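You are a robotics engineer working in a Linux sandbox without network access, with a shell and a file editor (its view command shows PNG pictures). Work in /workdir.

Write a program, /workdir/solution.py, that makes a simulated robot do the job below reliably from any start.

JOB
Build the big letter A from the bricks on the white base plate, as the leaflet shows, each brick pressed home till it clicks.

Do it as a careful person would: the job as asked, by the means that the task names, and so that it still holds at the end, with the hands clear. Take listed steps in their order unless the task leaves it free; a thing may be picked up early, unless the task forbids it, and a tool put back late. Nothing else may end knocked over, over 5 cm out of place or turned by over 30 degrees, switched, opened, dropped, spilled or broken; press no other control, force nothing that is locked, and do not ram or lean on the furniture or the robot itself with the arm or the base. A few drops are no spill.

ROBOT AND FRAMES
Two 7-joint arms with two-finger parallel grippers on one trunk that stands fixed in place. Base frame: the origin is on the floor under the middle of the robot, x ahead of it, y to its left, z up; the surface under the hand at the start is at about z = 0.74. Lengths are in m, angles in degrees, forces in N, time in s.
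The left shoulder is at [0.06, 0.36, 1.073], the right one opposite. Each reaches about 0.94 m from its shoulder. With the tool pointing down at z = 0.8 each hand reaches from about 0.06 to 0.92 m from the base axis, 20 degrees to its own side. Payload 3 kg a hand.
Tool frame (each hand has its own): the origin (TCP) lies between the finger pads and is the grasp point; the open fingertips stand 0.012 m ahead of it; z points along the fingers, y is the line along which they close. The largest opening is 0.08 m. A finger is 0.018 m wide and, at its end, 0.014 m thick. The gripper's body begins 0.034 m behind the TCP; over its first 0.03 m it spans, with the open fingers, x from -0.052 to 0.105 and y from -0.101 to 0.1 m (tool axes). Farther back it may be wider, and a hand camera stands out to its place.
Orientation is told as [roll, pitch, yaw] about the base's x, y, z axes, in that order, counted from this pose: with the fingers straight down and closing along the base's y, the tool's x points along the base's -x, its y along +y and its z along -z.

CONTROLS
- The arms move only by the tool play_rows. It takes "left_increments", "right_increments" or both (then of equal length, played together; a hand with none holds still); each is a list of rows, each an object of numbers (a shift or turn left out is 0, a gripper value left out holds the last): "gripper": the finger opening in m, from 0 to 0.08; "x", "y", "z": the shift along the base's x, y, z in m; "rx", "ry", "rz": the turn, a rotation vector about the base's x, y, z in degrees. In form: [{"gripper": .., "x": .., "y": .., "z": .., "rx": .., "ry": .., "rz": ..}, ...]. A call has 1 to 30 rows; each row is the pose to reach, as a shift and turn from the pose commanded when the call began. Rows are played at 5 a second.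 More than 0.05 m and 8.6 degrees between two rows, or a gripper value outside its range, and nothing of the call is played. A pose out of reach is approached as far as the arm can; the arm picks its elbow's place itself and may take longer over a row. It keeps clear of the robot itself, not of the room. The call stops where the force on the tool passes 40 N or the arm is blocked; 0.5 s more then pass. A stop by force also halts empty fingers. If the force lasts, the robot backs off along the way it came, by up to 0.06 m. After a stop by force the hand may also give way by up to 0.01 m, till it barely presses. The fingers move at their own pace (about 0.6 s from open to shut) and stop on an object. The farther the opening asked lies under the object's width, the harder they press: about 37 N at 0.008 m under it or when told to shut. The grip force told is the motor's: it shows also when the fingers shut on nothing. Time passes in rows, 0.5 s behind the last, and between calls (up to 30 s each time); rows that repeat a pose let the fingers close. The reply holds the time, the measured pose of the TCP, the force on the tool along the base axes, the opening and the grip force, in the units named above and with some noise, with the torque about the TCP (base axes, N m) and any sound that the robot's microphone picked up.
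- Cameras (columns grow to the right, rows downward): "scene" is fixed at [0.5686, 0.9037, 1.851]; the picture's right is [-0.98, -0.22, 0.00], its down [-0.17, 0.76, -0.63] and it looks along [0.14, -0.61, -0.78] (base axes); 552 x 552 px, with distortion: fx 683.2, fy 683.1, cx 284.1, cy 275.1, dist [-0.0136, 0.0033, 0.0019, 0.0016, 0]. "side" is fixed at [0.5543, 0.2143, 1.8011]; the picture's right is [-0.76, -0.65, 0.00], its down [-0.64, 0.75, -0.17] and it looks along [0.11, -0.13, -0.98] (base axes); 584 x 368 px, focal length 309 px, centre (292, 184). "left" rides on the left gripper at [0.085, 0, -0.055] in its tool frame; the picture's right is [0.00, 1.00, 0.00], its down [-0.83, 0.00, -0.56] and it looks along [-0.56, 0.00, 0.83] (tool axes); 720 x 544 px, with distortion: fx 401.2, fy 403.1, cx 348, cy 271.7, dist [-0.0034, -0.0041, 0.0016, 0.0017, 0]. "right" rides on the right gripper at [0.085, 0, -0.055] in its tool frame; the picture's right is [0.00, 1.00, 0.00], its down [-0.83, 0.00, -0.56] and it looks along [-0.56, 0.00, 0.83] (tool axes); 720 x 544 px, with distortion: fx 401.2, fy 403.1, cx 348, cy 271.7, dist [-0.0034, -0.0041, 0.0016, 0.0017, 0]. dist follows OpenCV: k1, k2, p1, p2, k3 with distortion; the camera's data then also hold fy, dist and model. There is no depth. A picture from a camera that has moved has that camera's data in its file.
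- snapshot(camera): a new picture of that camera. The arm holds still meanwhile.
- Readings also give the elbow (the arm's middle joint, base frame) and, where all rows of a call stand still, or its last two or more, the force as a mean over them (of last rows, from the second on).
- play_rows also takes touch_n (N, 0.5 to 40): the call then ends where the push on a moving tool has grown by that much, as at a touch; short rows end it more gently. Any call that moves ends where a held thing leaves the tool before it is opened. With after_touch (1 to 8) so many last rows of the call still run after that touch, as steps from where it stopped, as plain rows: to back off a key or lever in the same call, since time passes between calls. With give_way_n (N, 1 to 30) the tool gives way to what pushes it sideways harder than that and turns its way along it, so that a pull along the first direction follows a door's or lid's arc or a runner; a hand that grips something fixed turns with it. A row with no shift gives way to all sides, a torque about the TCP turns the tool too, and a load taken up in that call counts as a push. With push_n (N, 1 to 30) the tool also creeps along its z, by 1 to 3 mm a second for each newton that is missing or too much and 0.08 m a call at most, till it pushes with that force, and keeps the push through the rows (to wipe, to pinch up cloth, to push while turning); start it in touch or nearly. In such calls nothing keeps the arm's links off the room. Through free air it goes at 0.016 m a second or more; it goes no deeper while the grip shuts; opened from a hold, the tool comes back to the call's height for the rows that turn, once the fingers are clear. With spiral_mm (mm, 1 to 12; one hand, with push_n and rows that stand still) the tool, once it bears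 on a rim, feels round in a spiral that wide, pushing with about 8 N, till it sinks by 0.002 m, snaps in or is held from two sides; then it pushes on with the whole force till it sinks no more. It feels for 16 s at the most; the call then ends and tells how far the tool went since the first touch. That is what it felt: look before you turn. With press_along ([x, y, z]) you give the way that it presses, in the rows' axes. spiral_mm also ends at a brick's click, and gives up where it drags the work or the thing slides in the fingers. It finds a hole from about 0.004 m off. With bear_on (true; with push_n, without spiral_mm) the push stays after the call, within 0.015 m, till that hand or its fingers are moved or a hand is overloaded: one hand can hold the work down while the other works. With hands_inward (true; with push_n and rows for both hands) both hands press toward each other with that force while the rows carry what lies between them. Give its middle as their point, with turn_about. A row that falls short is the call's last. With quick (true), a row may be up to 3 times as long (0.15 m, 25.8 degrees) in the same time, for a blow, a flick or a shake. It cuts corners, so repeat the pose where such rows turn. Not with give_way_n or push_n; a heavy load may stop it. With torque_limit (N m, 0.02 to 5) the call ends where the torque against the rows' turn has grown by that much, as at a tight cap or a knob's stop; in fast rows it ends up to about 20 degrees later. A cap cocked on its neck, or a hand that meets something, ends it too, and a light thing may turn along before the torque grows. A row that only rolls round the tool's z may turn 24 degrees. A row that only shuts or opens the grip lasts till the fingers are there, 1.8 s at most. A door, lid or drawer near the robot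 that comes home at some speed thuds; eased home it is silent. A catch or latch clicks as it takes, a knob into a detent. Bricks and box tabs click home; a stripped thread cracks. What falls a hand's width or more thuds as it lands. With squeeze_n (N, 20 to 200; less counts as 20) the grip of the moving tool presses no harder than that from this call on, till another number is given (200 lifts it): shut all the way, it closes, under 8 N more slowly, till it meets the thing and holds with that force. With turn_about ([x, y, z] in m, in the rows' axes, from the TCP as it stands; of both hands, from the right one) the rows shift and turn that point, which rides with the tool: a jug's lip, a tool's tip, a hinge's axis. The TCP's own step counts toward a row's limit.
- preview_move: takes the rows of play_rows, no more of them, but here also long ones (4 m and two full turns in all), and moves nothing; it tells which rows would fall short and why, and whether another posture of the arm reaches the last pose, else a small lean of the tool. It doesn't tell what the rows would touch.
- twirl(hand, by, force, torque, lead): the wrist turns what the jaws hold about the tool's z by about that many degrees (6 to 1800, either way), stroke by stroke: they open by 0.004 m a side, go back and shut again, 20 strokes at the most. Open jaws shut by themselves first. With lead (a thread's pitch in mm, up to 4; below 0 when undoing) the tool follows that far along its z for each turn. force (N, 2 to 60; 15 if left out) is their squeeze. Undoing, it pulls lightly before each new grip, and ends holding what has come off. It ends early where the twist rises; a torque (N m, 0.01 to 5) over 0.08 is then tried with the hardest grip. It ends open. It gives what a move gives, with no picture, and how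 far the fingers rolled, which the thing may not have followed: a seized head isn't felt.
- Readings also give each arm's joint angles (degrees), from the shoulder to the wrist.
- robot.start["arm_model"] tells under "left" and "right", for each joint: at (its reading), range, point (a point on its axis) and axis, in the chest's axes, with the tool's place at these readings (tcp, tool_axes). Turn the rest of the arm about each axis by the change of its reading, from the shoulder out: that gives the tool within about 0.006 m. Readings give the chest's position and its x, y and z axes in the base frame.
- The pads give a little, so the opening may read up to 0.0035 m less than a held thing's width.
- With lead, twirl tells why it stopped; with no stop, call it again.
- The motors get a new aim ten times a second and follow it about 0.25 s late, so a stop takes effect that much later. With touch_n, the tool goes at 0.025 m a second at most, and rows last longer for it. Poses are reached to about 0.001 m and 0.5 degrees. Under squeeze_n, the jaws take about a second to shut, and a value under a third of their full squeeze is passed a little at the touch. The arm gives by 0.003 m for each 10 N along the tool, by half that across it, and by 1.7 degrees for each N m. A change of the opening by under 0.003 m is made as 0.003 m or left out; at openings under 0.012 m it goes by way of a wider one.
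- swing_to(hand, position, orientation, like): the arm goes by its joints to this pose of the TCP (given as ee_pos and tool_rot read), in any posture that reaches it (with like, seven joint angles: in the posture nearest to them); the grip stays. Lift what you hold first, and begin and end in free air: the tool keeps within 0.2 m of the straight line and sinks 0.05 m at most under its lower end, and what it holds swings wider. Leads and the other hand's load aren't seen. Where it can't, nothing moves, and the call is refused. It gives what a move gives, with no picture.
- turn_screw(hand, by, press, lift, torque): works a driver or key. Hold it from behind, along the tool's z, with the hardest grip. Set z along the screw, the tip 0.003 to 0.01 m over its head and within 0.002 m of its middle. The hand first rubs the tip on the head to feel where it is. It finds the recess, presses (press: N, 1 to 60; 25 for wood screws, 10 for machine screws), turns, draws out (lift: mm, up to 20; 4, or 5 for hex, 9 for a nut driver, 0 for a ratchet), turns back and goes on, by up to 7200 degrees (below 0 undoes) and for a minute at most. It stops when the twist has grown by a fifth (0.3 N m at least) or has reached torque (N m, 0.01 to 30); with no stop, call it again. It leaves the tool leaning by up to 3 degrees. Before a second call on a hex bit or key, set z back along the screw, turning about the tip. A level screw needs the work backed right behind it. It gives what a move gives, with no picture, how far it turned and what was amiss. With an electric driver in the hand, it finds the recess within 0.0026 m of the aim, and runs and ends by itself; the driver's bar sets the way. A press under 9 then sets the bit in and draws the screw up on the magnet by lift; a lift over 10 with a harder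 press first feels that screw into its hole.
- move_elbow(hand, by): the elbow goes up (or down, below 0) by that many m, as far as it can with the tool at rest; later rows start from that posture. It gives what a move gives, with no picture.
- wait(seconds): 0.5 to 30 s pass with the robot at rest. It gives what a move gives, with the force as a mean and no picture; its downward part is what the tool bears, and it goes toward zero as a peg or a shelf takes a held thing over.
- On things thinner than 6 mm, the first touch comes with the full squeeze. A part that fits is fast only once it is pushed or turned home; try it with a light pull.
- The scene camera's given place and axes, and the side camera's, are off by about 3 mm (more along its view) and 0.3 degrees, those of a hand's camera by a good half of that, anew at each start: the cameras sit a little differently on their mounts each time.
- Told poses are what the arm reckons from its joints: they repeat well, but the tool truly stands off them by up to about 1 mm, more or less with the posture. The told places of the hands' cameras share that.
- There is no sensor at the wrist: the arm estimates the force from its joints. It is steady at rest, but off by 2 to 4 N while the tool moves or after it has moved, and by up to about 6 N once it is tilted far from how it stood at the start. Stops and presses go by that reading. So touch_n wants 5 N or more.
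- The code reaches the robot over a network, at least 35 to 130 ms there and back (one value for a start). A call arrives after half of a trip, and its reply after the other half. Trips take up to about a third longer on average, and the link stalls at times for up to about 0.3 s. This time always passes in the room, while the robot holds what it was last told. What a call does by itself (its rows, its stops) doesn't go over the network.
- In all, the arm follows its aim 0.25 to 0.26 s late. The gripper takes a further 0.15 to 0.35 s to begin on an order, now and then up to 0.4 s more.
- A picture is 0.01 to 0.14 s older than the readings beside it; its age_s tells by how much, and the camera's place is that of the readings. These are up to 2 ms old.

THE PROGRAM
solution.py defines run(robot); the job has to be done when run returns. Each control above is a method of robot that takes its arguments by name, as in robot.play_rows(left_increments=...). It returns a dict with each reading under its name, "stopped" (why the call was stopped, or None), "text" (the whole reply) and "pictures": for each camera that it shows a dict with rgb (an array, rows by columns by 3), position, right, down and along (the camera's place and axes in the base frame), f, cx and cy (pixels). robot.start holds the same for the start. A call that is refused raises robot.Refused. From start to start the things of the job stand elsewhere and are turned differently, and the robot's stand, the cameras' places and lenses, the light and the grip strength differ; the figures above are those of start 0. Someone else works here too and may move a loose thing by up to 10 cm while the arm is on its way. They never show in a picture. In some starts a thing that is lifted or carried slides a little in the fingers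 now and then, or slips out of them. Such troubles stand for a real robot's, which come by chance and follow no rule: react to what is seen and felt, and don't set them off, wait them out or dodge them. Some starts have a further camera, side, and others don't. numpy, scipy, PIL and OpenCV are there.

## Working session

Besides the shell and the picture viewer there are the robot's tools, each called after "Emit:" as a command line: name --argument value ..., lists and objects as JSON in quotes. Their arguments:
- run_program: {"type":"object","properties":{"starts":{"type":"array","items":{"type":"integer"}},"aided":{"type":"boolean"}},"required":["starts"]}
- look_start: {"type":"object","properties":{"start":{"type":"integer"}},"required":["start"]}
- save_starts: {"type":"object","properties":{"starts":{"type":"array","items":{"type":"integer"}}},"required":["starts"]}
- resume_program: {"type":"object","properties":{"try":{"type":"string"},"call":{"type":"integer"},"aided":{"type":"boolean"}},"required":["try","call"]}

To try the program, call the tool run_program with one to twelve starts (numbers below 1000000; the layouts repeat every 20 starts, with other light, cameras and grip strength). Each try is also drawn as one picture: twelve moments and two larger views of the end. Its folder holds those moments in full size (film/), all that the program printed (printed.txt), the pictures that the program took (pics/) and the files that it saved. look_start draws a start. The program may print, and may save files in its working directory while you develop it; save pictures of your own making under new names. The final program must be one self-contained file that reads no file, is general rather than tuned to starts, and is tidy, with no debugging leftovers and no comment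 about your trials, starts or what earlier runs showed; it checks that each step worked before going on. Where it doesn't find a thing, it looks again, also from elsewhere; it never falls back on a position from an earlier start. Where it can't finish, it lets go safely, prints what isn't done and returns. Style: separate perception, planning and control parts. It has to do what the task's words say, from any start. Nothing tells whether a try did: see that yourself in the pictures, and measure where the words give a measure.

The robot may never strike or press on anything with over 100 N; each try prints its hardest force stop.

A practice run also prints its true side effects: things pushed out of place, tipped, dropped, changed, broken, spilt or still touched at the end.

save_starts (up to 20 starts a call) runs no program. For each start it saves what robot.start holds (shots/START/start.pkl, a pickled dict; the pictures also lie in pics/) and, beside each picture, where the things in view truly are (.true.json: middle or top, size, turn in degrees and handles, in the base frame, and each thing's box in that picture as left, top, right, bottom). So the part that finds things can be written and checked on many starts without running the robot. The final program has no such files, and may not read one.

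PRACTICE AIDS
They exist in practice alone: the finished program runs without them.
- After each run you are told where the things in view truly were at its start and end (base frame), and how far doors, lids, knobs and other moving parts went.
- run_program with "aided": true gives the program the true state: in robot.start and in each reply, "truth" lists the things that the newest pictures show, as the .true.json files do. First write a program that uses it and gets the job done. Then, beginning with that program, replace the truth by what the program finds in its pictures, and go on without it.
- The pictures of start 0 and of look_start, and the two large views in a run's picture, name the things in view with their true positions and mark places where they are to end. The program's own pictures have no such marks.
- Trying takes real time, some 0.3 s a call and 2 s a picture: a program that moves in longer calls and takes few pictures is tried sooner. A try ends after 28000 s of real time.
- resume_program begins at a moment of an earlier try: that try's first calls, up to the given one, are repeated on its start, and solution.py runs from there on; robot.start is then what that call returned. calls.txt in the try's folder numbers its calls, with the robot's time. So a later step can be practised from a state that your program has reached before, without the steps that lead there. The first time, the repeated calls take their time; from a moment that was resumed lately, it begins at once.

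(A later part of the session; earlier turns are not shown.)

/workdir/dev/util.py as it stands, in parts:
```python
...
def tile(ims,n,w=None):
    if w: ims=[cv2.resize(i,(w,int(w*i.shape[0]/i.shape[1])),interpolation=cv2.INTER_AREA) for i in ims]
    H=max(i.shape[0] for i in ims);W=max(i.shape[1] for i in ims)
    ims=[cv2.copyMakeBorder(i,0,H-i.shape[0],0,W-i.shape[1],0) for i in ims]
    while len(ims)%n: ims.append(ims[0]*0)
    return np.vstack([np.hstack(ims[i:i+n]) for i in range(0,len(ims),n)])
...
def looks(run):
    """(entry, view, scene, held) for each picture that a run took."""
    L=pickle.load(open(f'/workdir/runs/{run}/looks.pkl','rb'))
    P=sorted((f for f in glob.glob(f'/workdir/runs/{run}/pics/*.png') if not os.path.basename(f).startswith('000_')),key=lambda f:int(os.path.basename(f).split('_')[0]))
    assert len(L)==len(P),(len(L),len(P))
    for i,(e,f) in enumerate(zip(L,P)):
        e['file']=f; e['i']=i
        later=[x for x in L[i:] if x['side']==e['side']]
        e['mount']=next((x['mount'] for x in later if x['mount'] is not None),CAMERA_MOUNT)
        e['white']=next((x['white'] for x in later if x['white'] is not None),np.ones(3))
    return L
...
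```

```bash
cd /workdir && ls runs/046_start139/film && python -c "
import cv2
print(cv2.imread('runs/046_start139/film.png').shape)
import glob
for f in sorted(glob.glob('runs/046_start139/film/*'))[-3:]:
    i=cv2.imread(f); print(f, None if i is None else i.shape)
"
```

```text
00_0s.png
01_26s.png
02_61s.png
03_84s.png
04_121s.png
05_150s.png
06_210s.png
07_263s.png
08_367s.png
09_458s.png
10_600s.png
11_656s.png
(1000, 1280, 3)
runs/046_start139/film/09_458s.png (400, 640, 3)
runs/046_start139/film/10_600s.png (400, 640, 3)
runs/046_start139/film/11_656s.png (400, 640, 3)
```

View /workdir/runs/046_start154/film.png

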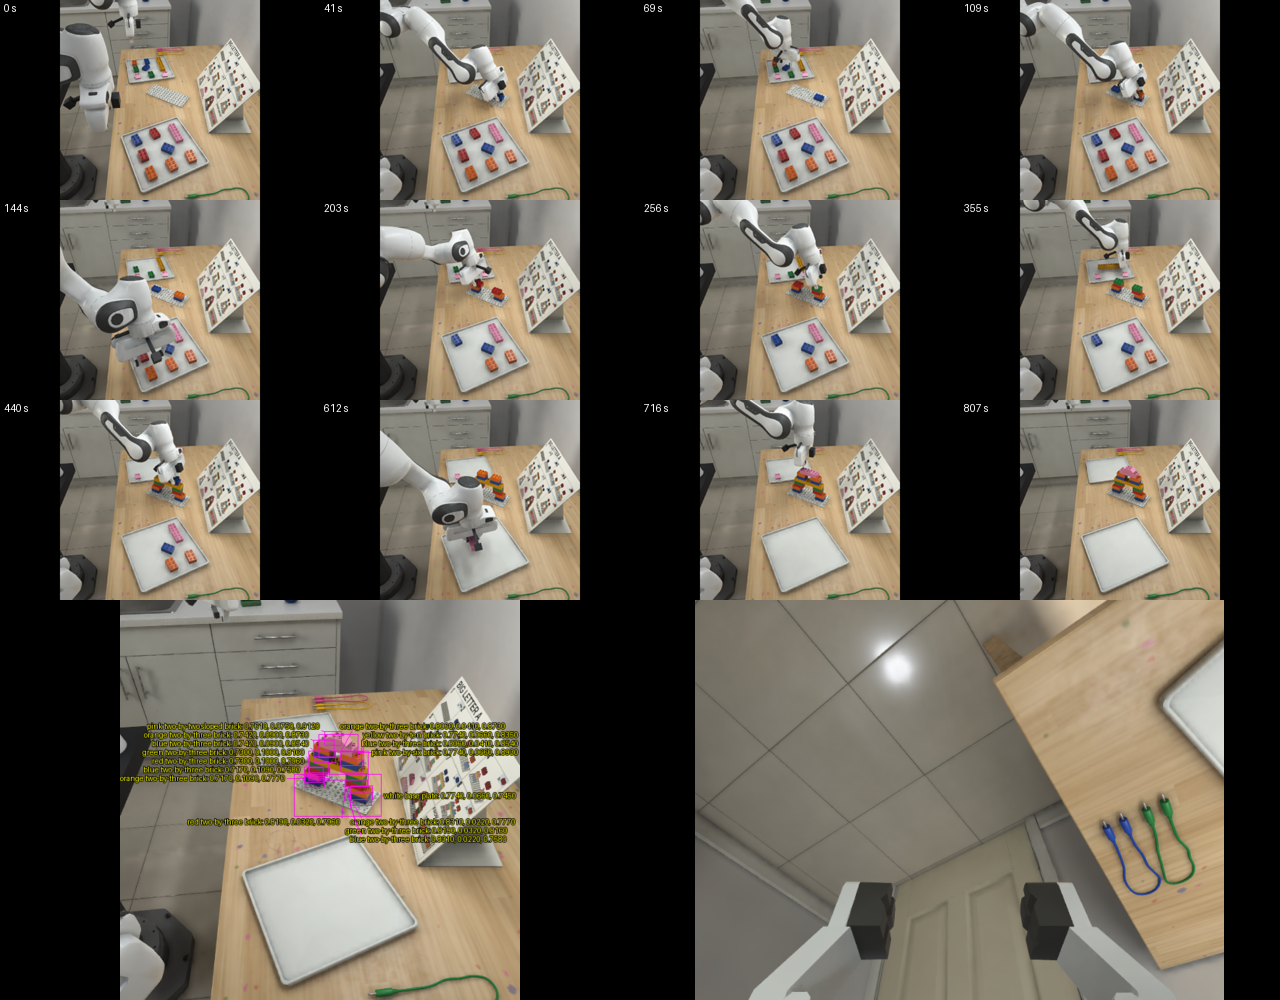

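```bash
cd /workdir/dev && export OMP_NUM_THREADS=1 OPENBLAS_NUM_THREADS=1 && cat > ends.py <<'E'
from util import *
ims=[]
for d in sorted(glob.glob(f'/workdir/runs/{sys.argv[1]}_start*')):
    P=sorted(glob.glob(d+'/pics/*.png'),key=lambda f:int(os.path.basename(f).split('_')[0]))
    im=cv2.imread(P[-1]); cv2.putText(im,d.split('start')[1],(10,50),0,1.6,(255,255,255),4); ims.append(im)
cv2.imwrite('/tmp/ends.png',tile(ims,4,400))
E
python ends.py 046
```

```text
(no output)
```

View /tmp/ends.png

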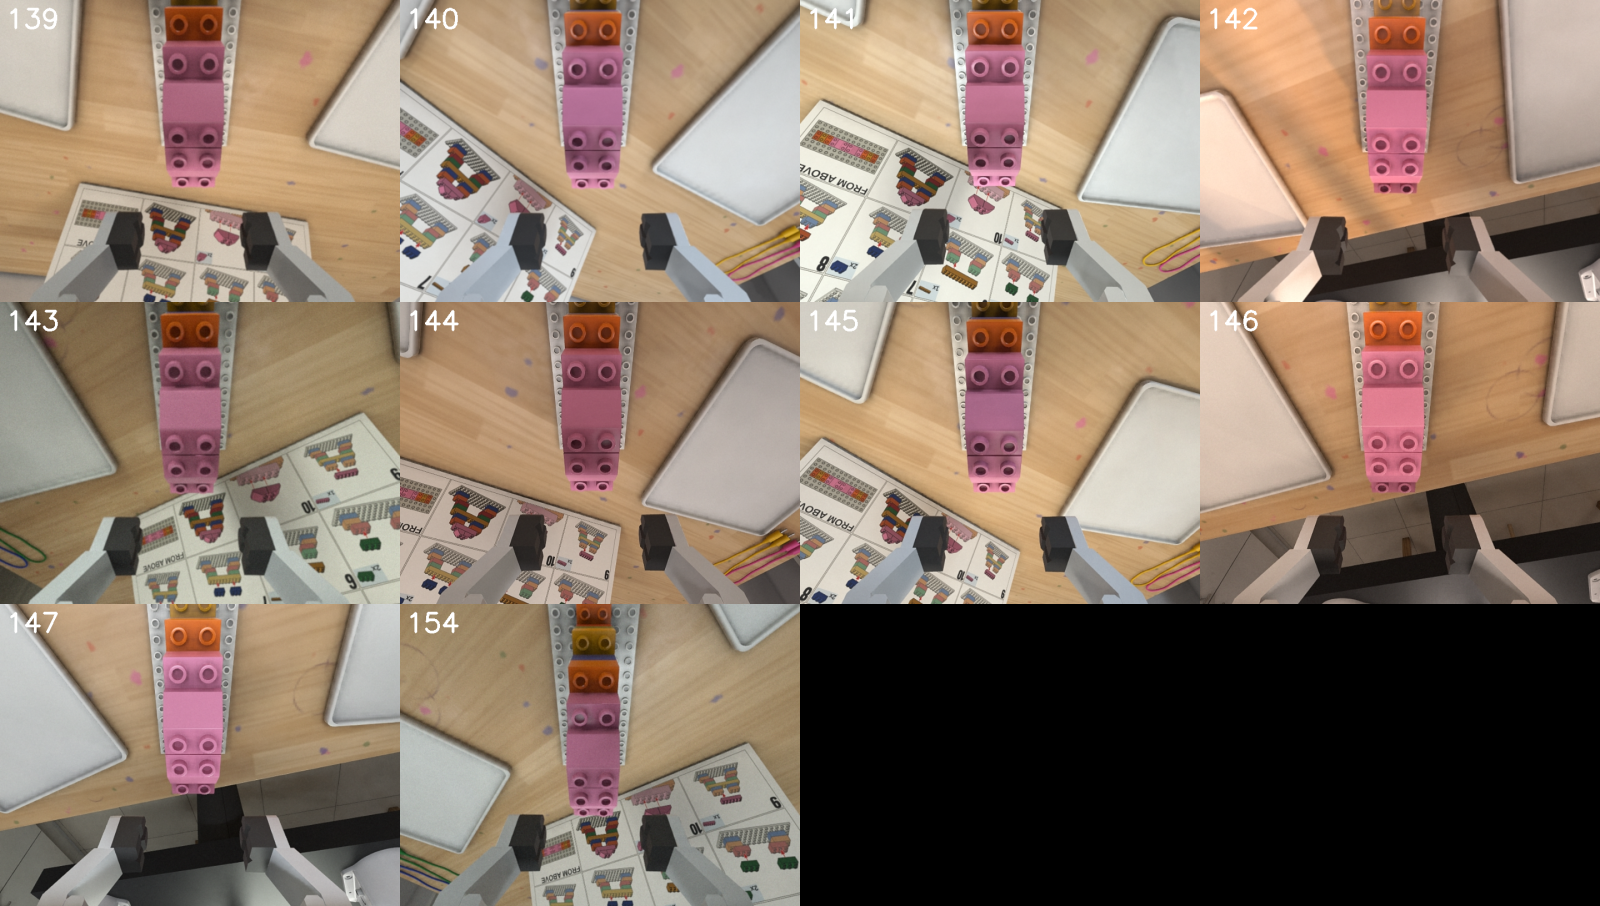

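Emit:
run_program --starts '[148,149,150,151,152,153,155,156,157,158]'

```text
start 148: the program ran to its end; ended at 518 s after 427 calls; force stops 0; side effects: none; picture: runs/047_start148/film.png
truly, at the start (base frame, m): white base plate middle [0.626, 0.004, 0.745], turned -95.0 degrees; blue two-by-three brick middle [0.581, -0.28, 0.757], turned -90.0 degrees; blue two-by-three brick middle [0.489, -0.207, 0.757], turned -77.0 degrees; orange two-by-three brick middle [0.59, -0.361, 0.757], turned -82.0 degrees; orange two-by-three brick middle [0.483, 0.403, 0.757], turned -99.0 degrees; red two-by-three brick middle [0.498, -0.288, 0.757], turned -85.0 degrees; red two-by-three brick middle [0.573, -0.198, 0.757], turned -77.0 degrees; green two-by-three brick middle [0.553, 0.232, 0.757], turned -89.0 degrees; green two-by-three brick middle [0.476, 0.321, 0.757], turned -90.0 degrees; yellow two-by-ten brick middle [0.647, 0.339, 0.757], turned -95.0 degrees; blue two-by-three brick middle [0.565, 0.323, 0.757], turned -89.0 degrees; blue two-by-three brick middle [0.567, 0.396, 0.757], turned -92.0 degrees; orange two-by-three brick middle [0.673, -0.352, 0.757], turned -90.0 degrees; orange two-by-three brick middle [0.506, -0.37, 0.757], turned -83.0 degrees; pink two-by-six brick middle [0.66, -0.223, 0.757], turned -87.0 degrees; pink two-by-two sloped brick middle [0.47, 0.239, 0.757], turned -90.0 degrees
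truly, at the end (base frame, m): white base plate middle [0.621, 0.003, 0.745], turned -95.0 degrees; blue two-by-three brick middle [0.614, -0.068, 0.758], turned -95.0 degrees; blue two-by-three brick middle [0.627, 0.075, 0.758], turned -95.0 degrees; orange two-by-three brick middle [0.617, -0.037, 0.873], turned -95.0 degrees; orange two-by-three brick middle [0.614, -0.068, 0.777], turned -95.0 degrees; red two-by-three brick middle [0.625, 0.059, 0.796], turned -95.0 degrees; red two-by-three brick middle [0.616, -0.052, 0.796], turned -95.0 degrees; green two-by-three brick middle [0.625, 0.059, 0.816], turned -95.0 degrees; green two-by-three brick middle [0.616, -0.052, 0.816], turned -95.0 degrees; yellow two-by-ten brick middle [0.621, 0.003, 0.835], turned -95.0 degrees; blue two-by-three brick middle [0.617, -0.036, 0.854], turned -95.0 degrees; blue two-by-three brick middle [0.624, 0.043, 0.854], turned -95.0 degrees; orange two-by-three brick middle [0.624, 0.043, 0.873], turned -95.0 degrees; orange two-by-three brick middle [0.627, 0.075, 0.777], turned -95.0 degrees; pink two-by-six brick middle [0.621, 0.003, 0.893], turned -95.0 degrees; pink two-by-two sloped brick middle [0.619, -0.013, 0.912], turned -95.0 degrees
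The letter A is built.

start 149: the program ran to its end; ended at 519 s after 449 calls; force stops 0; side effects: none; picture: runs/047_start149/film.png
truly, at the start (base frame, m): white base plate middle [0.67, 0.035, 0.745], turned -145.0 degrees; blue two-by-three brick middle [0.566, -0.274, 0.757], turned 84.0 degrees; blue two-by-three brick middle [0.488, -0.201, 0.757], turned -81.0 degrees; orange two-by-three brick middle [0.577, -0.363, 0.757], turned -86.0 degrees; orange two-by-three brick middle [0.531, 0.436, 0.757], turned -104.0 degrees; red two-by-three brick middle [0.49, -0.283, 0.757], turned -89.0 degrees; red two-by-three brick middle [0.572, -0.199, 0.757], turned -82.0 degrees; green two-by-three brick middle [0.586, 0.26, 0.757], turned -94.0 degrees; green two-by-three brick middle [0.517, 0.355, 0.757], turned -95.0 degrees; yellow two-by-ten brick middle [0.688, 0.358, 0.757], turned -100.0 degrees; blue two-by-three brick middle [0.6, 0.341, 0.757], turned -100.0 degrees; blue two-by-three brick middle [0.614, 0.421, 0.757], turned -97.0 degrees; orange two-by-three brick middle [0.661, -0.36, 0.757], turned -94.0 degrees; orange two-by-three brick middle [0.493, -0.365, 0.757], turned -87.0 degrees; pink two-by-six brick middle [0.657, -0.23, 0.757], turned -91.0 degrees; pink two-by-two sloped brick middle [0.503, 0.274, 0.757], turned -95.0 degrees
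truly, at the end (base frame, m): white base plate middle [0.669, 0.033, 0.745], turned -145.0 degrees; blue two-by-three brick middle [0.701, 0.056, 0.854], turned 35.0 degrees; blue two-by-three brick middle [0.636, 0.01, 0.854], turned -145.0 degrees; orange two-by-three brick middle [0.609, -0.008, 0.777], turned -145.0 degrees; orange two-by-three brick middle [0.728, 0.074, 0.777], turned -145.0 degrees; red two-by-three brick middle [0.623, 0.001, 0.797], turned -145.0 degrees; red two-by-three brick middle [0.714, 0.065, 0.796], turned -145.0 degrees; green two-by-three brick middle [0.623, 0.001, 0.816], turned -145.0 degrees; green two-by-three brick middle [0.714, 0.065, 0.816], turned -145.0 degrees; yellow two-by-ten brick middle [0.668, 0.033, 0.835], turned -145.0 degrees; blue two-by-three brick middle [0.728, 0.074, 0.758], turned -145.0 degrees; blue two-by-three brick middle [0.609, -0.008, 0.758], turned -145.0 degrees; orange two-by-three brick middle [0.701, 0.056, 0.873], turned -145.0 degrees; orange two-by-three brick middle [0.636, 0.01, 0.873], turned -145.0 degrees; pink two-by-six brick middle [0.668, 0.033, 0.893], turned -145.0 degrees; pink two-by-two sloped brick middle [0.682, 0.042, 0.912], turned 35.0 degrees
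The letter A is built.

start 150: the program ran to its end; ended at 539 s after 449 calls; force stops 0; side effects: none; picture: runs/047_start150/film.png
truly, at the start (base frame, m): white base plate middle [0.536, 0.05, 0.745], turned 156.0 degrees; blue two-by-three brick middle [0.553, -0.242, 0.757], turned 1.0 degrees; blue two-by-three brick middle [0.46, -0.179, 0.757], turned -86.0 degrees; orange two-by-three brick middle [0.524, -0.357, 0.757], turned -23.0 degrees; orange two-by-three brick middle [0.461, 0.429, 0.757], turned -98.0 degrees; red two-by-three brick middle [0.455, -0.261, 0.757], turned -94.0 degrees; red two-by-three brick middle [0.544, -0.184, 0.757], turned -87.0 degrees; green two-by-three brick middle [0.531, 0.259, 0.757], turned -89.0 degrees; green two-by-three brick middle [0.454, 0.348, 0.757], turned -90.0 degrees; yellow two-by-ten brick middle [0.624, 0.366, 0.757], turned -95.0 degrees; blue two-by-three brick middle [0.565, 0.338, 0.757], turned -136.0 degrees; blue two-by-three brick middle [0.545, 0.423, 0.757], turned -92.0 degrees; orange two-by-three brick middle [0.618, -0.352, 0.757], turned -99.0 degrees; orange two-by-three brick middle [0.451, -0.343, 0.757], turned -92.0 degrees; pink two-by-six brick middle [0.626, -0.222, 0.757], turned -96.0 degrees; pink two-by-two sloped brick middle [0.448, 0.266, 0.757], turned -89.0 degrees
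truly, at the end (base frame, m): white base plate middle [0.537, 0.051, 0.745], turned 156.0 degrees; blue two-by-three brick middle [0.574, 0.035, 0.854], turned 156.0 degrees; blue two-by-three brick middle [0.5, 0.067, 0.854], turned -24.0 degrees; orange two-by-three brick middle [0.5, 0.067, 0.873], turned -24.0 degrees; orange two-by-three brick middle [0.603, 0.022, 0.777], turned -24.0 degrees; red two-by-three brick middle [0.486, 0.074, 0.796], turned -24.0 degrees; red two-by-three brick middle [0.588, 0.028, 0.796], turned -24.0 degrees; green two-by-three brick middle [0.486, 0.074, 0.816], turned -24.0 degrees; green two-by-three brick middle [0.588, 0.028, 0.816], turned -24.0 degrees; yellow two-by-ten brick middle [0.537, 0.051, 0.835], turned -24.0 degrees; blue two-by-three brick middle [0.603, 0.022, 0.758], turned 156.0 degrees; blue two-by-three brick middle [0.471, 0.08, 0.758], turned -24.0 degrees; orange two-by-three brick middle [0.574, 0.035, 0.873], turned -24.0 degrees; orange two-by-three brick middle [0.471, 0.08, 0.777], turned -24.0 degrees; pink two-by-six brick middle [0.537, 0.051, 0.893], turned -24.0 degrees; pink two-by-two sloped brick middle [0.552, 0.045, 0.912], turned -24.0 degrees
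The letter A is built.

start 151: the program ran to its end; ended at 543 s after 465 calls; force stops 0; side effects: none; picture: runs/047_start151/film.png
truly, at the start (base frame, m): white base plate middle [0.661, 0.012, 0.745], turned -17.0 degrees; blue two-by-three brick middle [0.615, -0.329, 0.757], turned -93.0 degrees; blue two-by-three brick middle [0.527, -0.252, 0.757], turned -80.0 degrees; orange two-by-three brick middle [0.619, -0.411, 0.757], turned -85.0 degrees; orange two-by-three brick middle [0.527, 0.334, 0.757], turned -81.0 degrees; red two-by-three brick middle [0.531, -0.333, 0.757], turned -88.0 degrees; red two-by-three brick middle [0.611, -0.247, 0.757], turned -81.0 degrees; green two-by-three brick middle [0.646, 0.192, 0.757], turned -72.0 degrees; green two-by-three brick middle [0.545, 0.254, 0.757], turned -72.0 degrees; yellow two-by-ten brick middle [0.702, 0.322, 0.757], turned -78.0 degrees; blue two-by-three brick middle [0.627, 0.272, 0.757], turned -77.0 degrees; blue two-by-three brick middle [0.609, 0.352, 0.757], turned -75.0 degrees; orange two-by-three brick middle [0.703, -0.407, 0.757], turned -93.0 degrees; orange two-by-three brick middle [0.535, -0.415, 0.757], turned -86.0 degrees; pink two-by-six brick middle [0.696, -0.277, 0.757], turned -90.0 degrees; pink two-by-two sloped brick middle [0.564, 0.174, 0.757], turned -72.0 degrees
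truly, at the end (base frame, m): white base plate middle [0.663, 0.012, 0.745], turned -18.0 degrees; blue two-by-three brick middle [0.732, -0.01, 0.758], turned 162.0 degrees; blue two-by-three brick middle [0.595, 0.034, 0.758], turned -18.0 degrees; orange two-by-three brick middle [0.625, 0.024, 0.873], turned -18.0 degrees; orange two-by-three brick middle [0.701, -0.001, 0.873], turned -18.0 degrees; red two-by-three brick middle [0.61, 0.029, 0.796], turned -18.0 degrees; red two-by-three brick middle [0.717, -0.005, 0.796], turned -18.0 degrees; green two-by-three brick middle [0.61, 0.029, 0.816], turned -18.0 degrees; green two-by-three brick middle [0.717, -0.005, 0.816], turned -18.0 degrees; yellow two-by-ten brick middle [0.663, 0.012, 0.835], turned -18.0 degrees; blue two-by-three brick middle [0.701, -0.001, 0.854], turned -18.0 degrees; blue two-by-three brick middle [0.625, 0.024, 0.854], turned -18.0 degrees; orange two-by-three brick middle [0.595, 0.034, 0.777], turned -18.0 degrees; orange two-by-three brick middle [0.732, -0.01, 0.777], turned -18.0 degrees; pink two-by-six brick middle [0.663, 0.012, 0.893], turned -18.0 degrees; pink two-by-two sloped brick middle [0.679, 0.007, 0.912], turned -18.0 degrees
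The letter A is built.

start 152: the program ran to its end; ended at 514 s after 435 calls; force stops 1, the hardest at 40 N; side effects: none; picture: runs/047_start152/film.png
truly, at the start (base frame, m): white base plate middle [0.57, 0.054, 0.745], turned -83.0 degrees; blue two-by-three brick middle [0.504, -0.268, 0.757], turned -28.0 degrees; blue two-by-three brick middle [0.434, -0.189, 0.757], turned -77.0 degrees; orange two-by-three brick middle [0.549, -0.359, 0.757], turned -45.0 degrees; orange two-by-three brick middle [0.465, 0.429, 0.757], turned -101.0 degrees; red two-by-three brick middle [0.443, -0.27, 0.757], turned -85.0 degrees; red two-by-three brick middle [0.517, -0.179, 0.757], turned -77.0 degrees; green two-by-three brick middle [0.528, 0.256, 0.757], turned -91.0 degrees; green two-by-three brick middle [0.455, 0.348, 0.757], turned -92.0 degrees; yellow two-by-ten brick middle [0.625, 0.359, 0.757], turned -97.0 degrees; blue two-by-three brick middle [0.511, 0.345, 0.757], turned -179.0 degrees; blue two-by-three brick middle [0.548, 0.419, 0.757], turned -95.0 degrees; orange two-by-three brick middle [0.618, -0.333, 0.757], turned -90.0 degrees; orange two-by-three brick middle [0.451, -0.352, 0.757], turned -83.0 degrees; pink two-by-six brick middle [0.604, -0.204, 0.757], turned -87.0 degrees; pink two-by-two sloped brick middle [0.445, 0.266, 0.757], turned -92.0 degrees
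truly, at the end (base frame, m): white base plate middle [0.569, 0.055, 0.745], turned -82.0 degrees; blue two-by-three brick middle [0.579, -0.017, 0.758], turned 98.0 degrees; blue two-by-three brick middle [0.564, 0.094, 0.854], turned -82.0 degrees; orange two-by-three brick middle [0.564, 0.094, 0.873], turned 98.0 degrees; orange two-by-three brick middle [0.579, -0.017, 0.777], turned -82.0 degrees; red two-by-three brick middle [0.562, 0.11, 0.796], turned -82.0 degrees; red two-by-three brick middle [0.577, -0.001, 0.796], turned -82.0 degrees; green two-by-three brick middle [0.577, -0.001, 0.816], turned -82.0 degrees; green two-by-three brick middle [0.562, 0.11, 0.816], turned -82.0 degrees; yellow two-by-ten brick middle [0.569, 0.055, 0.835], turned -82.0 degrees; blue two-by-three brick middle [0.575, 0.015, 0.854], turned 98.0 degrees; blue two-by-three brick middle [0.559, 0.126, 0.758], turned -82.0 degrees; orange two-by-three brick middle [0.575, 0.015, 0.873], turned -82.0 degrees; orange two-by-three brick middle [0.559, 0.126, 0.777], turned -82.0 degrees; pink two-by-six brick middle [0.569, 0.055, 0.893], turned -82.0 degrees; pink two-by-two sloped brick middle [0.571, 0.039, 0.912], turned -82.0 degrees
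The letter A is built.

start 153: the program ran to its end; ended at 567 s after 480 calls; force stops 0; side effects: none; picture: runs/047_start153/film.png
truly, at the start (base frame, m): white base plate middle [0.495, -0.062, 0.745], turned 153.0 degrees; blue two-by-three brick middle [0.501, -0.39, 0.757], turned -146.0 degrees; blue two-by-three brick middle [0.391, -0.296, 0.757], turned -76.0 degrees; orange two-by-three brick middle [0.527, -0.457, 0.757], turned 111.0 degrees; orange two-by-three brick middle [0.407, 0.314, 0.757], turned -103.0 degrees; red two-by-three brick middle [0.402, -0.377, 0.757], turned -84.0 degrees; red two-by-three brick middle [0.475, -0.285, 0.757], turned -76.0 degrees; green two-by-three brick middle [0.464, 0.139, 0.757], turned -93.0 degrees; green two-by-three brick middle [0.394, 0.233, 0.757], turned -94.0 degrees; yellow two-by-ten brick middle [0.565, 0.239, 0.757], turned -99.0 degrees; blue two-by-three brick middle [0.455, 0.223, 0.757], turned 36.0 degrees; blue two-by-three brick middle [0.49, 0.301, 0.757], turned -96.0 degrees; orange two-by-three brick middle [0.579, -0.437, 0.757], turned -89.0 degrees; orange two-by-three brick middle [0.412, -0.459, 0.757], turned -82.0 degrees; pink two-by-six brick middle [0.562, -0.308, 0.757], turned -86.0 degrees; pink two-by-two sloped brick middle [0.381, 0.152, 0.757], turned -94.0 degrees
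truly, at the end (base frame, m): white base plate middle [0.494, -0.06, 0.745], turned 152.0 degrees; blue two-by-three brick middle [0.558, -0.094, 0.758], turned 152.0 degrees; blue two-by-three brick middle [0.431, -0.026, 0.758], turned -28.0 degrees; orange two-by-three brick middle [0.53, -0.079, 0.873], turned 152.0 degrees; orange two-by-three brick middle [0.431, -0.026, 0.777], turned -28.0 degrees; red two-by-three brick middle [0.544, -0.086, 0.796], turned -28.0 degrees; red two-by-three brick middle [0.445, -0.034, 0.797], turned -28.0 degrees; green two-by-three brick middle [0.544, -0.086, 0.816], turned -28.0 degrees; green two-by-three brick middle [0.445, -0.034, 0.816], turned -28.0 degrees; yellow two-by-ten brick middle [0.494, -0.06, 0.835], turned -28.0 degrees; blue two-by-three brick middle [0.459, -0.041, 0.854], turned -28.0 degrees; blue two-by-three brick middle [0.53, -0.079, 0.854], turned -28.0 degrees; orange two-by-three brick middle [0.459, -0.041, 0.873], turned -28.0 degrees; orange two-by-three brick middle [0.558, -0.094, 0.777], turned -28.0 degrees; pink two-by-six brick middle [0.494, -0.06, 0.893], turned -28.0 degrees; pink two-by-two sloped brick middle [0.508, -0.067, 0.912], turned -28.0 degrees
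The letter A is built.

start 155: the program ran to its end; ended at 549 s after 460 calls; force stops 0; side effects: none; picture: runs/047_start155/film.png
truly, at the start (base frame, m): white base plate middle [0.569, -0.073, 0.745], turned 177.0 degrees; blue two-by-three brick middle [0.58, -0.332, 0.757], turned -70.0 degrees; blue two-by-three brick middle [0.485, -0.23, 0.757], turned -91.0 degrees; orange two-by-three brick middle [0.524, -0.407, 0.757], turned -175.0 degrees; orange two-by-three brick middle [0.44, 0.369, 0.757], turned -96.0 degrees; red two-by-three brick middle [0.474, -0.312, 0.757], turned -99.0 degrees; red two-by-three brick middle [0.568, -0.242, 0.757], turned -91.0 degrees; green two-by-three brick middle [0.518, 0.202, 0.757], turned -87.0 degrees; green two-by-three brick middle [0.437, 0.287, 0.757], turned -87.0 degrees; yellow two-by-ten brick middle [0.606, 0.312, 0.757], turned -93.0 degrees; blue two-by-three brick middle [0.521, 0.283, 0.757], turned -92.0 degrees; blue two-by-three brick middle [0.524, 0.365, 0.757], turned -90.0 degrees; orange two-by-three brick middle [0.63, -0.415, 0.757], turned -104.0 degrees; orange two-by-three brick middle [0.463, -0.393, 0.757], turned -97.0 degrees; pink two-by-six brick middle [0.647, -0.286, 0.757], turned -101.0 degrees; pink two-by-two sloped brick middle [0.434, 0.205, 0.757], turned -87.0 degrees
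truly, at the end (base frame, m): white base plate middle [0.564, -0.075, 0.745], turned 178.0 degrees; blue two-by-three brick middle [0.604, -0.077, 0.854], turned 178.0 degrees; blue two-by-three brick middle [0.525, -0.073, 0.854], turned 178.0 degrees; orange two-by-three brick middle [0.604, -0.077, 0.873], turned 178.0 degrees; orange two-by-three brick middle [0.492, -0.072, 0.777], turned 178.0 degrees; red two-by-three brick middle [0.62, -0.077, 0.796], turned 178.0 degrees; red two-by-three brick middle [0.508, -0.073, 0.796], turned 178.0 degrees; green two-by-three brick middle [0.509, -0.073, 0.816], turned -2.0 degrees; green two-by-three brick middle [0.62, -0.077, 0.816], turned -2.0 degrees; yellow two-by-ten brick middle [0.564, -0.075, 0.835], turned 178.0 degrees; blue two-by-three brick middle [0.636, -0.078, 0.758], turned -2.0 degrees; blue two-by-three brick middle [0.492, -0.072, 0.758], turned -2.0 degrees; orange two-by-three brick middle [0.636, -0.078, 0.777], turned 178.0 degrees; orange two-by-three brick middle [0.525, -0.073, 0.873], turned 178.0 degrees; pink two-by-six brick middle [0.565, -0.075, 0.893], turned 178.0 degrees; pink two-by-two sloped brick middle [0.58, -0.076, 0.912], turned -2.0 degrees
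The letter A is built.

start 156: the program ran to its end; ended at 633 s after 536 calls; force stops 1, the hardest at 40 N; side effects: none; picture: runs/047_start156/film.png
truly, at the start (base frame, m): white base plate middle [0.707, -0.098, 0.745], turned 145.0 degrees; blue two-by-three brick middle [0.609, -0.366, 0.757], turned 95.0 degrees; blue two-by-three brick middle [0.537, -0.305, 0.757], turned -77.0 degrees; orange two-by-three brick middle [0.65, -0.441, 0.757], turned 48.0 degrees; orange two-by-three brick middle [0.6, 0.324, 0.757], turned -115.0 degrees; red two-by-three brick middle [0.546, -0.386, 0.757], turned -84.0 degrees; red two-by-three brick middle [0.62, -0.295, 0.757], turned -77.0 degrees; green two-by-three brick middle [0.62, 0.141, 0.757], turned -105.0 degrees; green two-by-three brick middle [0.57, 0.248, 0.757], turned -106.0 degrees; yellow two-by-ten brick middle [0.739, 0.218, 0.757], turned -111.0 degrees; blue two-by-three brick middle [0.649, 0.218, 0.757], turned -111.0 degrees; blue two-by-three brick middle [0.678, 0.294, 0.757], turned -108.0 degrees; orange two-by-three brick middle [0.722, -0.449, 0.757], turned -90.0 degrees; orange two-by-three brick middle [0.555, -0.468, 0.757], turned -83.0 degrees; pink two-by-six brick middle [0.707, -0.32, 0.757], turned -87.0 degrees; pink two-by-two sloped brick middle [0.541, 0.171, 0.757], turned -106.0 degrees
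truly, at the end (base frame, m): white base plate middle [0.708, -0.097, 0.745], turned 145.0 degrees; blue two-by-three brick middle [0.768, -0.138, 0.758], turned 145.0 degrees; blue two-by-three brick middle [0.649, -0.056, 0.758], turned -35.0 degrees; orange two-by-three brick middle [0.649, -0.056, 0.777], turned 145.0 degrees; orange two-by-three brick middle [0.676, -0.074, 0.873], turned -35.0 degrees; red two-by-three brick middle [0.662, -0.065, 0.796], turned -35.0 degrees; red two-by-three brick middle [0.755, -0.129, 0.796], turned -35.0 degrees; green two-by-three brick middle [0.755, -0.129, 0.816], turned -35.0 degrees; green two-by-three brick middle [0.662, -0.065, 0.816], turned -35.0 degrees; yellow two-by-ten brick middle [0.709, -0.097, 0.835], turned -35.0 degrees; blue two-by-three brick middle [0.742, -0.12, 0.854], turned -35.0 degrees; blue two-by-three brick middle [0.676, -0.074, 0.854], turned -35.0 degrees; orange two-by-three brick middle [0.768, -0.138, 0.777], turned -35.0 degrees; orange two-by-three brick middle [0.742, -0.12, 0.873], turned -35.0 degrees; pink two-by-six brick middle [0.709, -0.097, 0.893], turned -35.0 degrees; pink two-by-two sloped brick middle [0.696, -0.088, 0.912], turned 146.0 degrees
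The letter A is built.

start 157: the program ran to its end; ended at 618 s after 515 calls; force stops 2, the hardest at 40 N; side effects: none; picture: runs/047_start157/film.png
truly, at the start (base frame, m): white base plate middle [0.591, -0.166, 0.745], turned -157.0 degrees; blue two-by-three brick middle [0.558, -0.427, 0.757], turned -103.0 degrees; blue two-by-three brick middle [0.483, -0.337, 0.757], turned -89.0 degrees; orange two-by-three brick middle [0.549, -0.509, 0.757], turned -94.0 degrees; orange two-by-three brick middle [0.503, 0.244, 0.757], turned -100.0 degrees; red two-by-three brick middle [0.474, -0.418, 0.757], turned -97.0 degrees; red two-by-three brick middle [0.567, -0.346, 0.757], turned -90.0 degrees; green two-by-three brick middle [0.57, 0.072, 0.757], turned -90.0 degrees; green two-by-three brick middle [0.495, 0.163, 0.757], turned -91.0 degrees; yellow two-by-ten brick middle [0.665, 0.177, 0.757], turned -96.0 degrees; blue two-by-three brick middle [0.554, 0.164, 0.757], turned 92.0 degrees; blue two-by-three brick middle [0.586, 0.236, 0.757], turned -93.0 degrees; orange two-by-three brick middle [0.632, -0.518, 0.757], turned -102.0 degrees; orange two-by-three brick middle [0.465, -0.5, 0.757], turned -96.0 degrees; pink two-by-six brick middle [0.647, -0.389, 0.757], turned -99.0 degrees; pink two-by-two sloped brick middle [0.486, 0.081, 0.757], turned -91.0 degrees
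truly, at the end (base frame, m): white base plate middle [0.597, -0.163, 0.745], turned -158.0 degrees; blue two-by-three brick middle [0.531, -0.19, 0.758], turned -158.0 degrees; blue two-by-three brick middle [0.664, -0.135, 0.758], turned -158.0 degrees; orange two-by-three brick middle [0.56, -0.178, 0.873], turned -158.0 degrees; orange two-by-three brick middle [0.635, -0.147, 0.873], turned -158.0 degrees; red two-by-three brick middle [0.649, -0.141, 0.796], turned -158.0 degrees; red two-by-three brick middle [0.546, -0.184, 0.796], turned -158.0 degrees; green two-by-three brick middle [0.546, -0.184, 0.816], turned -158.0 degrees; green two-by-three brick middle [0.649, -0.141, 0.816], turned -158.0 degrees; yellow two-by-ten brick middle [0.598, -0.163, 0.835], turned -158.0 degrees; blue two-by-three brick middle [0.56, -0.178, 0.854], turned 22.0 degrees; blue two-by-three brick middle [0.635, -0.147, 0.854], turned -158.0 degrees; orange two-by-three brick middle [0.531, -0.19, 0.777], turned -158.0 degrees; orange two-by-three brick middle [0.664, -0.135, 0.777], turned -158.0 degrees; pink two-by-six brick middle [0.598, -0.163, 0.893], turned -158.0 degrees; pink two-by-two sloped brick middle [0.612, -0.156, 0.912], turned 23.0 degrees
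The letter A is built.

start 158: the program ran to its end; ended at 537 s after 447 calls; force stops 0; side effects: none; picture: runs/047_start158/film.png
truly, at the start (base frame, m): white base plate middle [0.695, 0.031, 0.745], turned 21.0 degrees; blue two-by-three brick middle [0.611, -0.282, 0.757], turned -98.0 degrees; blue two-by-three brick middle [0.529, -0.198, 0.757], turned -85.0 degrees; orange two-by-three brick middle [0.637, -0.352, 0.757], turned 70.0 degrees; orange two-by-three brick middle [0.561, 0.385, 0.757], turned -86.0 degrees; red two-by-three brick middle [0.527, -0.279, 0.757], turned -93.0 degrees; red two-by-three brick middle [0.613, -0.2, 0.757], turned -85.0 degrees; green two-by-three brick middle [0.666, 0.233, 0.757], turned -77.0 degrees; green two-by-three brick middle [0.572, 0.304, 0.757], turned -78.0 degrees; yellow two-by-ten brick middle [0.734, 0.358, 0.757], turned -83.0 degrees; blue two-by-three brick middle [0.66, 0.297, 0.757], turned 95.0 degrees; blue two-by-three brick middle [0.645, 0.396, 0.757], turned -80.0 degrees; orange two-by-three brick middle [0.692, -0.367, 0.757], turned -98.0 degrees; orange two-by-three brick middle [0.524, -0.361, 0.757], turned -91.0 degrees; pink two-by-six brick middle [0.696, -0.237, 0.757], turned -95.0 degrees; pink two-by-two sloped brick middle [0.583, 0.222, 0.757], turned -77.0 degrees
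truly, at the end (base frame, m): white base plate middle [0.697, 0.032, 0.745], turned 22.0 degrees; blue two-by-three brick middle [0.66, 0.017, 0.854], turned -158.0 degrees; blue two-by-three brick middle [0.734, 0.047, 0.854], turned -158.0 degrees; orange two-by-three brick middle [0.66, 0.017, 0.873], turned 22.0 degrees; orange two-by-three brick middle [0.63, 0.005, 0.777], turned -158.0 degrees; red two-by-three brick middle [0.749, 0.053, 0.796], turned -158.0 degrees; red two-by-three brick middle [0.645, 0.011, 0.796], turned -158.0 degrees; green two-by-three brick middle [0.749, 0.053, 0.816], turned -158.0 degrees; green two-by-three brick middle [0.645, 0.011, 0.816], turned -158.0 degrees; yellow two-by-ten brick middle [0.697, 0.032, 0.835], turned -158.0 degrees; blue two-by-three brick middle [0.63, 0.005, 0.758], turned 22.0 degrees; blue two-by-three brick middle [0.764, 0.059, 0.758], turned -158.0 degrees; orange two-by-three brick middle [0.734, 0.047, 0.873], turned -158.0 degrees; orange two-by-three brick middle [0.764, 0.059, 0.777], turned -158.0 degrees; pink two-by-six brick middle [0.697, 0.032, 0.893], turned -158.0 degrees; pink two-by-two sloped brick middle [0.682, 0.026, 0.912], turned -158.0 degrees
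Setback: the yellow 2x10 brick slipped out of the fingers.
The letter A is built.
```

```bash
cd /workdir/dev && export OMP_NUM_THREADS=1 OPENBLAS_NUM_THREADS=1 && python ends.py 047; cd /workdir; cmp solution.py dev/final.py && cmp solution.py runs/047_start158/solution.py && cmp solution.py runs/046_start139/solution.py && echo same; cat runs/04[67]_start*/printed.txt | sort | uniq -c
```

```text
same
      1 Setback: the blue 2x3 brick slipped out of the fingers.
      1 Setback: the left arm was held up: stopped in row 4 (left hand): the held thing left the tool; the commanded pose is now the measured one.
      3 Setback: the yellow 2x10 brick slipped out of the fingers.
     20 The letter A is built.
```

View /tmp/ends.png

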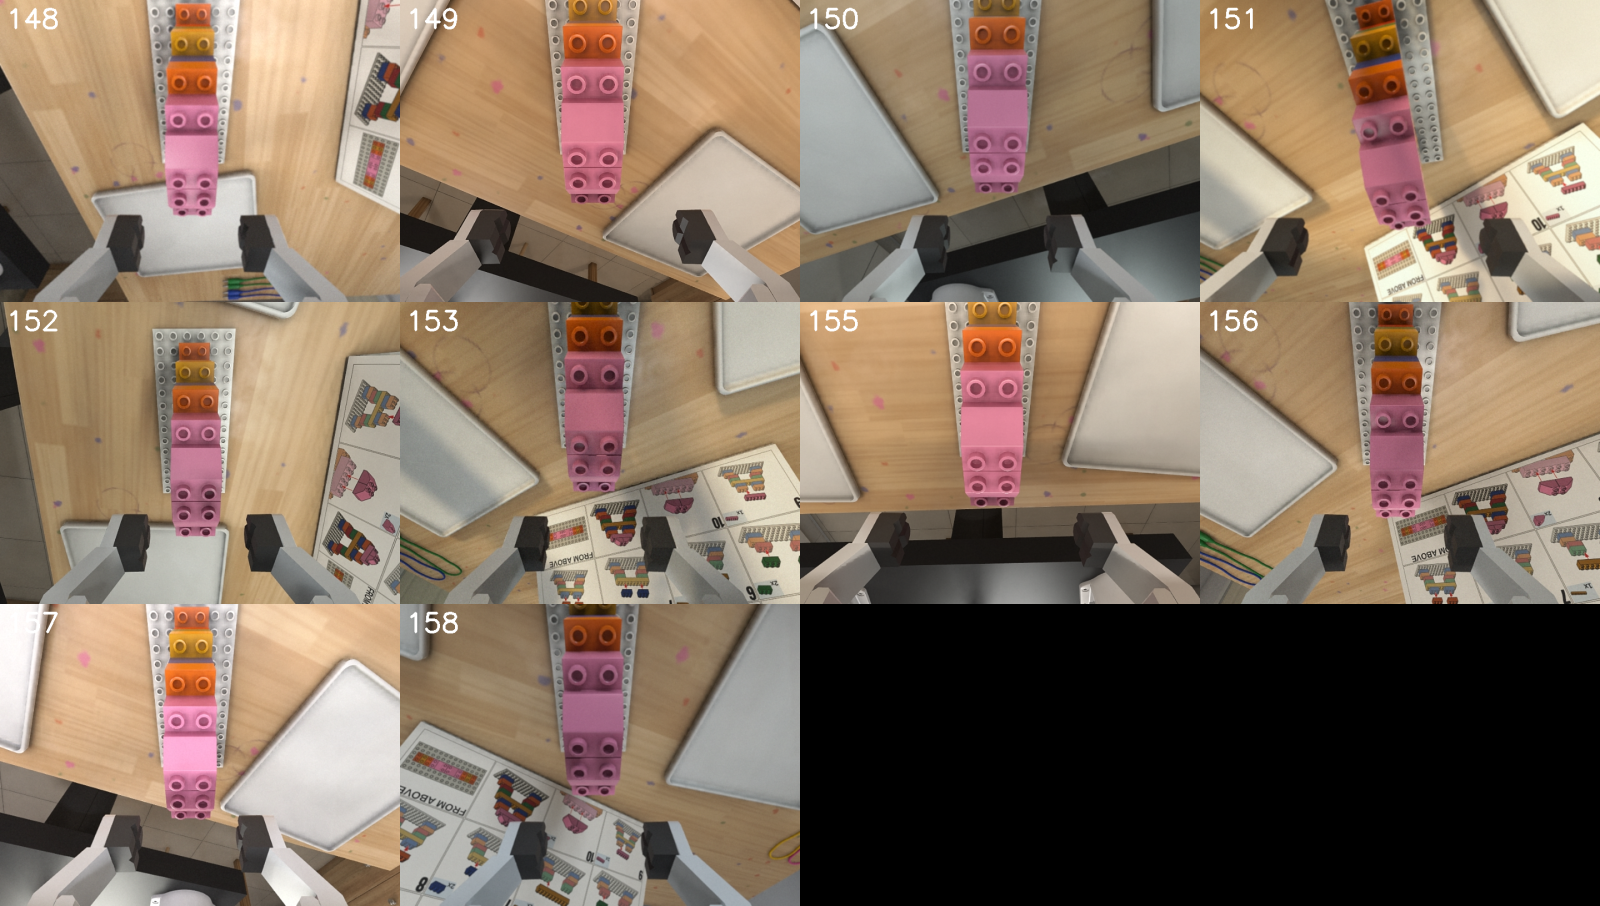

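```bash
cd /workdir && python - <<'E'
import cv2,glob,os,numpy as np
P=sorted(glob.glob('runs/047_start151/pics/*.png'),key=lambda f:int(os.path.basename(f).split('_')[0]))
a=cv2.imread(P[-1]); f=cv2.imread(sorted(glob.glob('runs/047_start151/film/*'))[-1])
f=cv2.resize(f[60:260,220:440],(598,544),interpolation=cv2.INTER_CUBIC)
cv2.imwrite('/tmp/b.png',np.hstack([a,f]))
E
```

```text
(no output)
```

View /tmp/b.png

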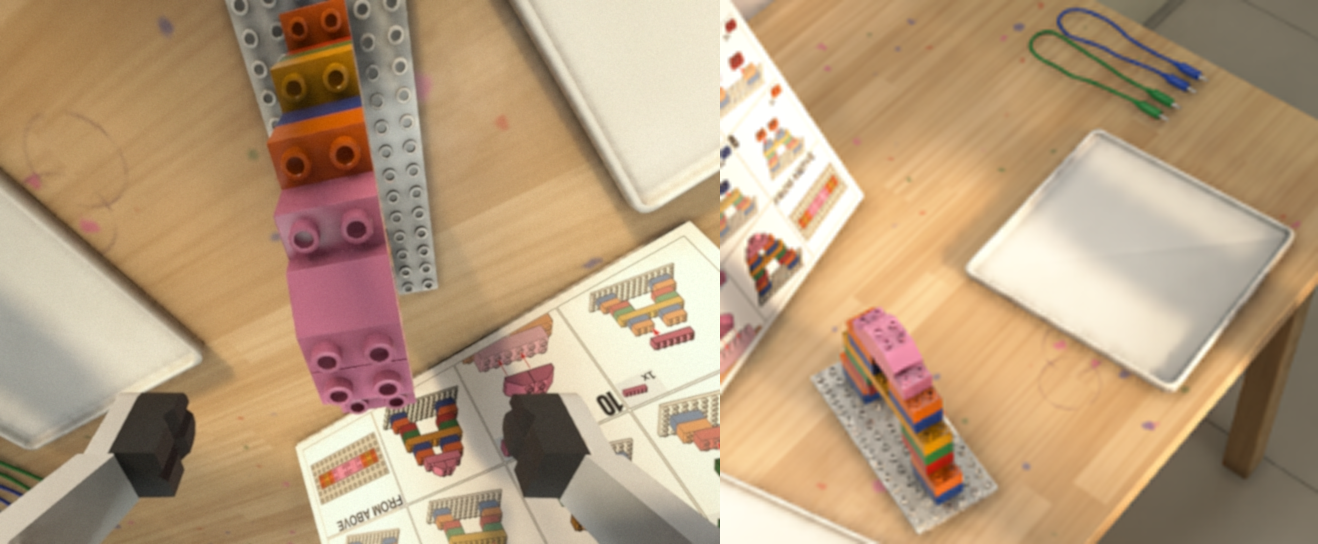

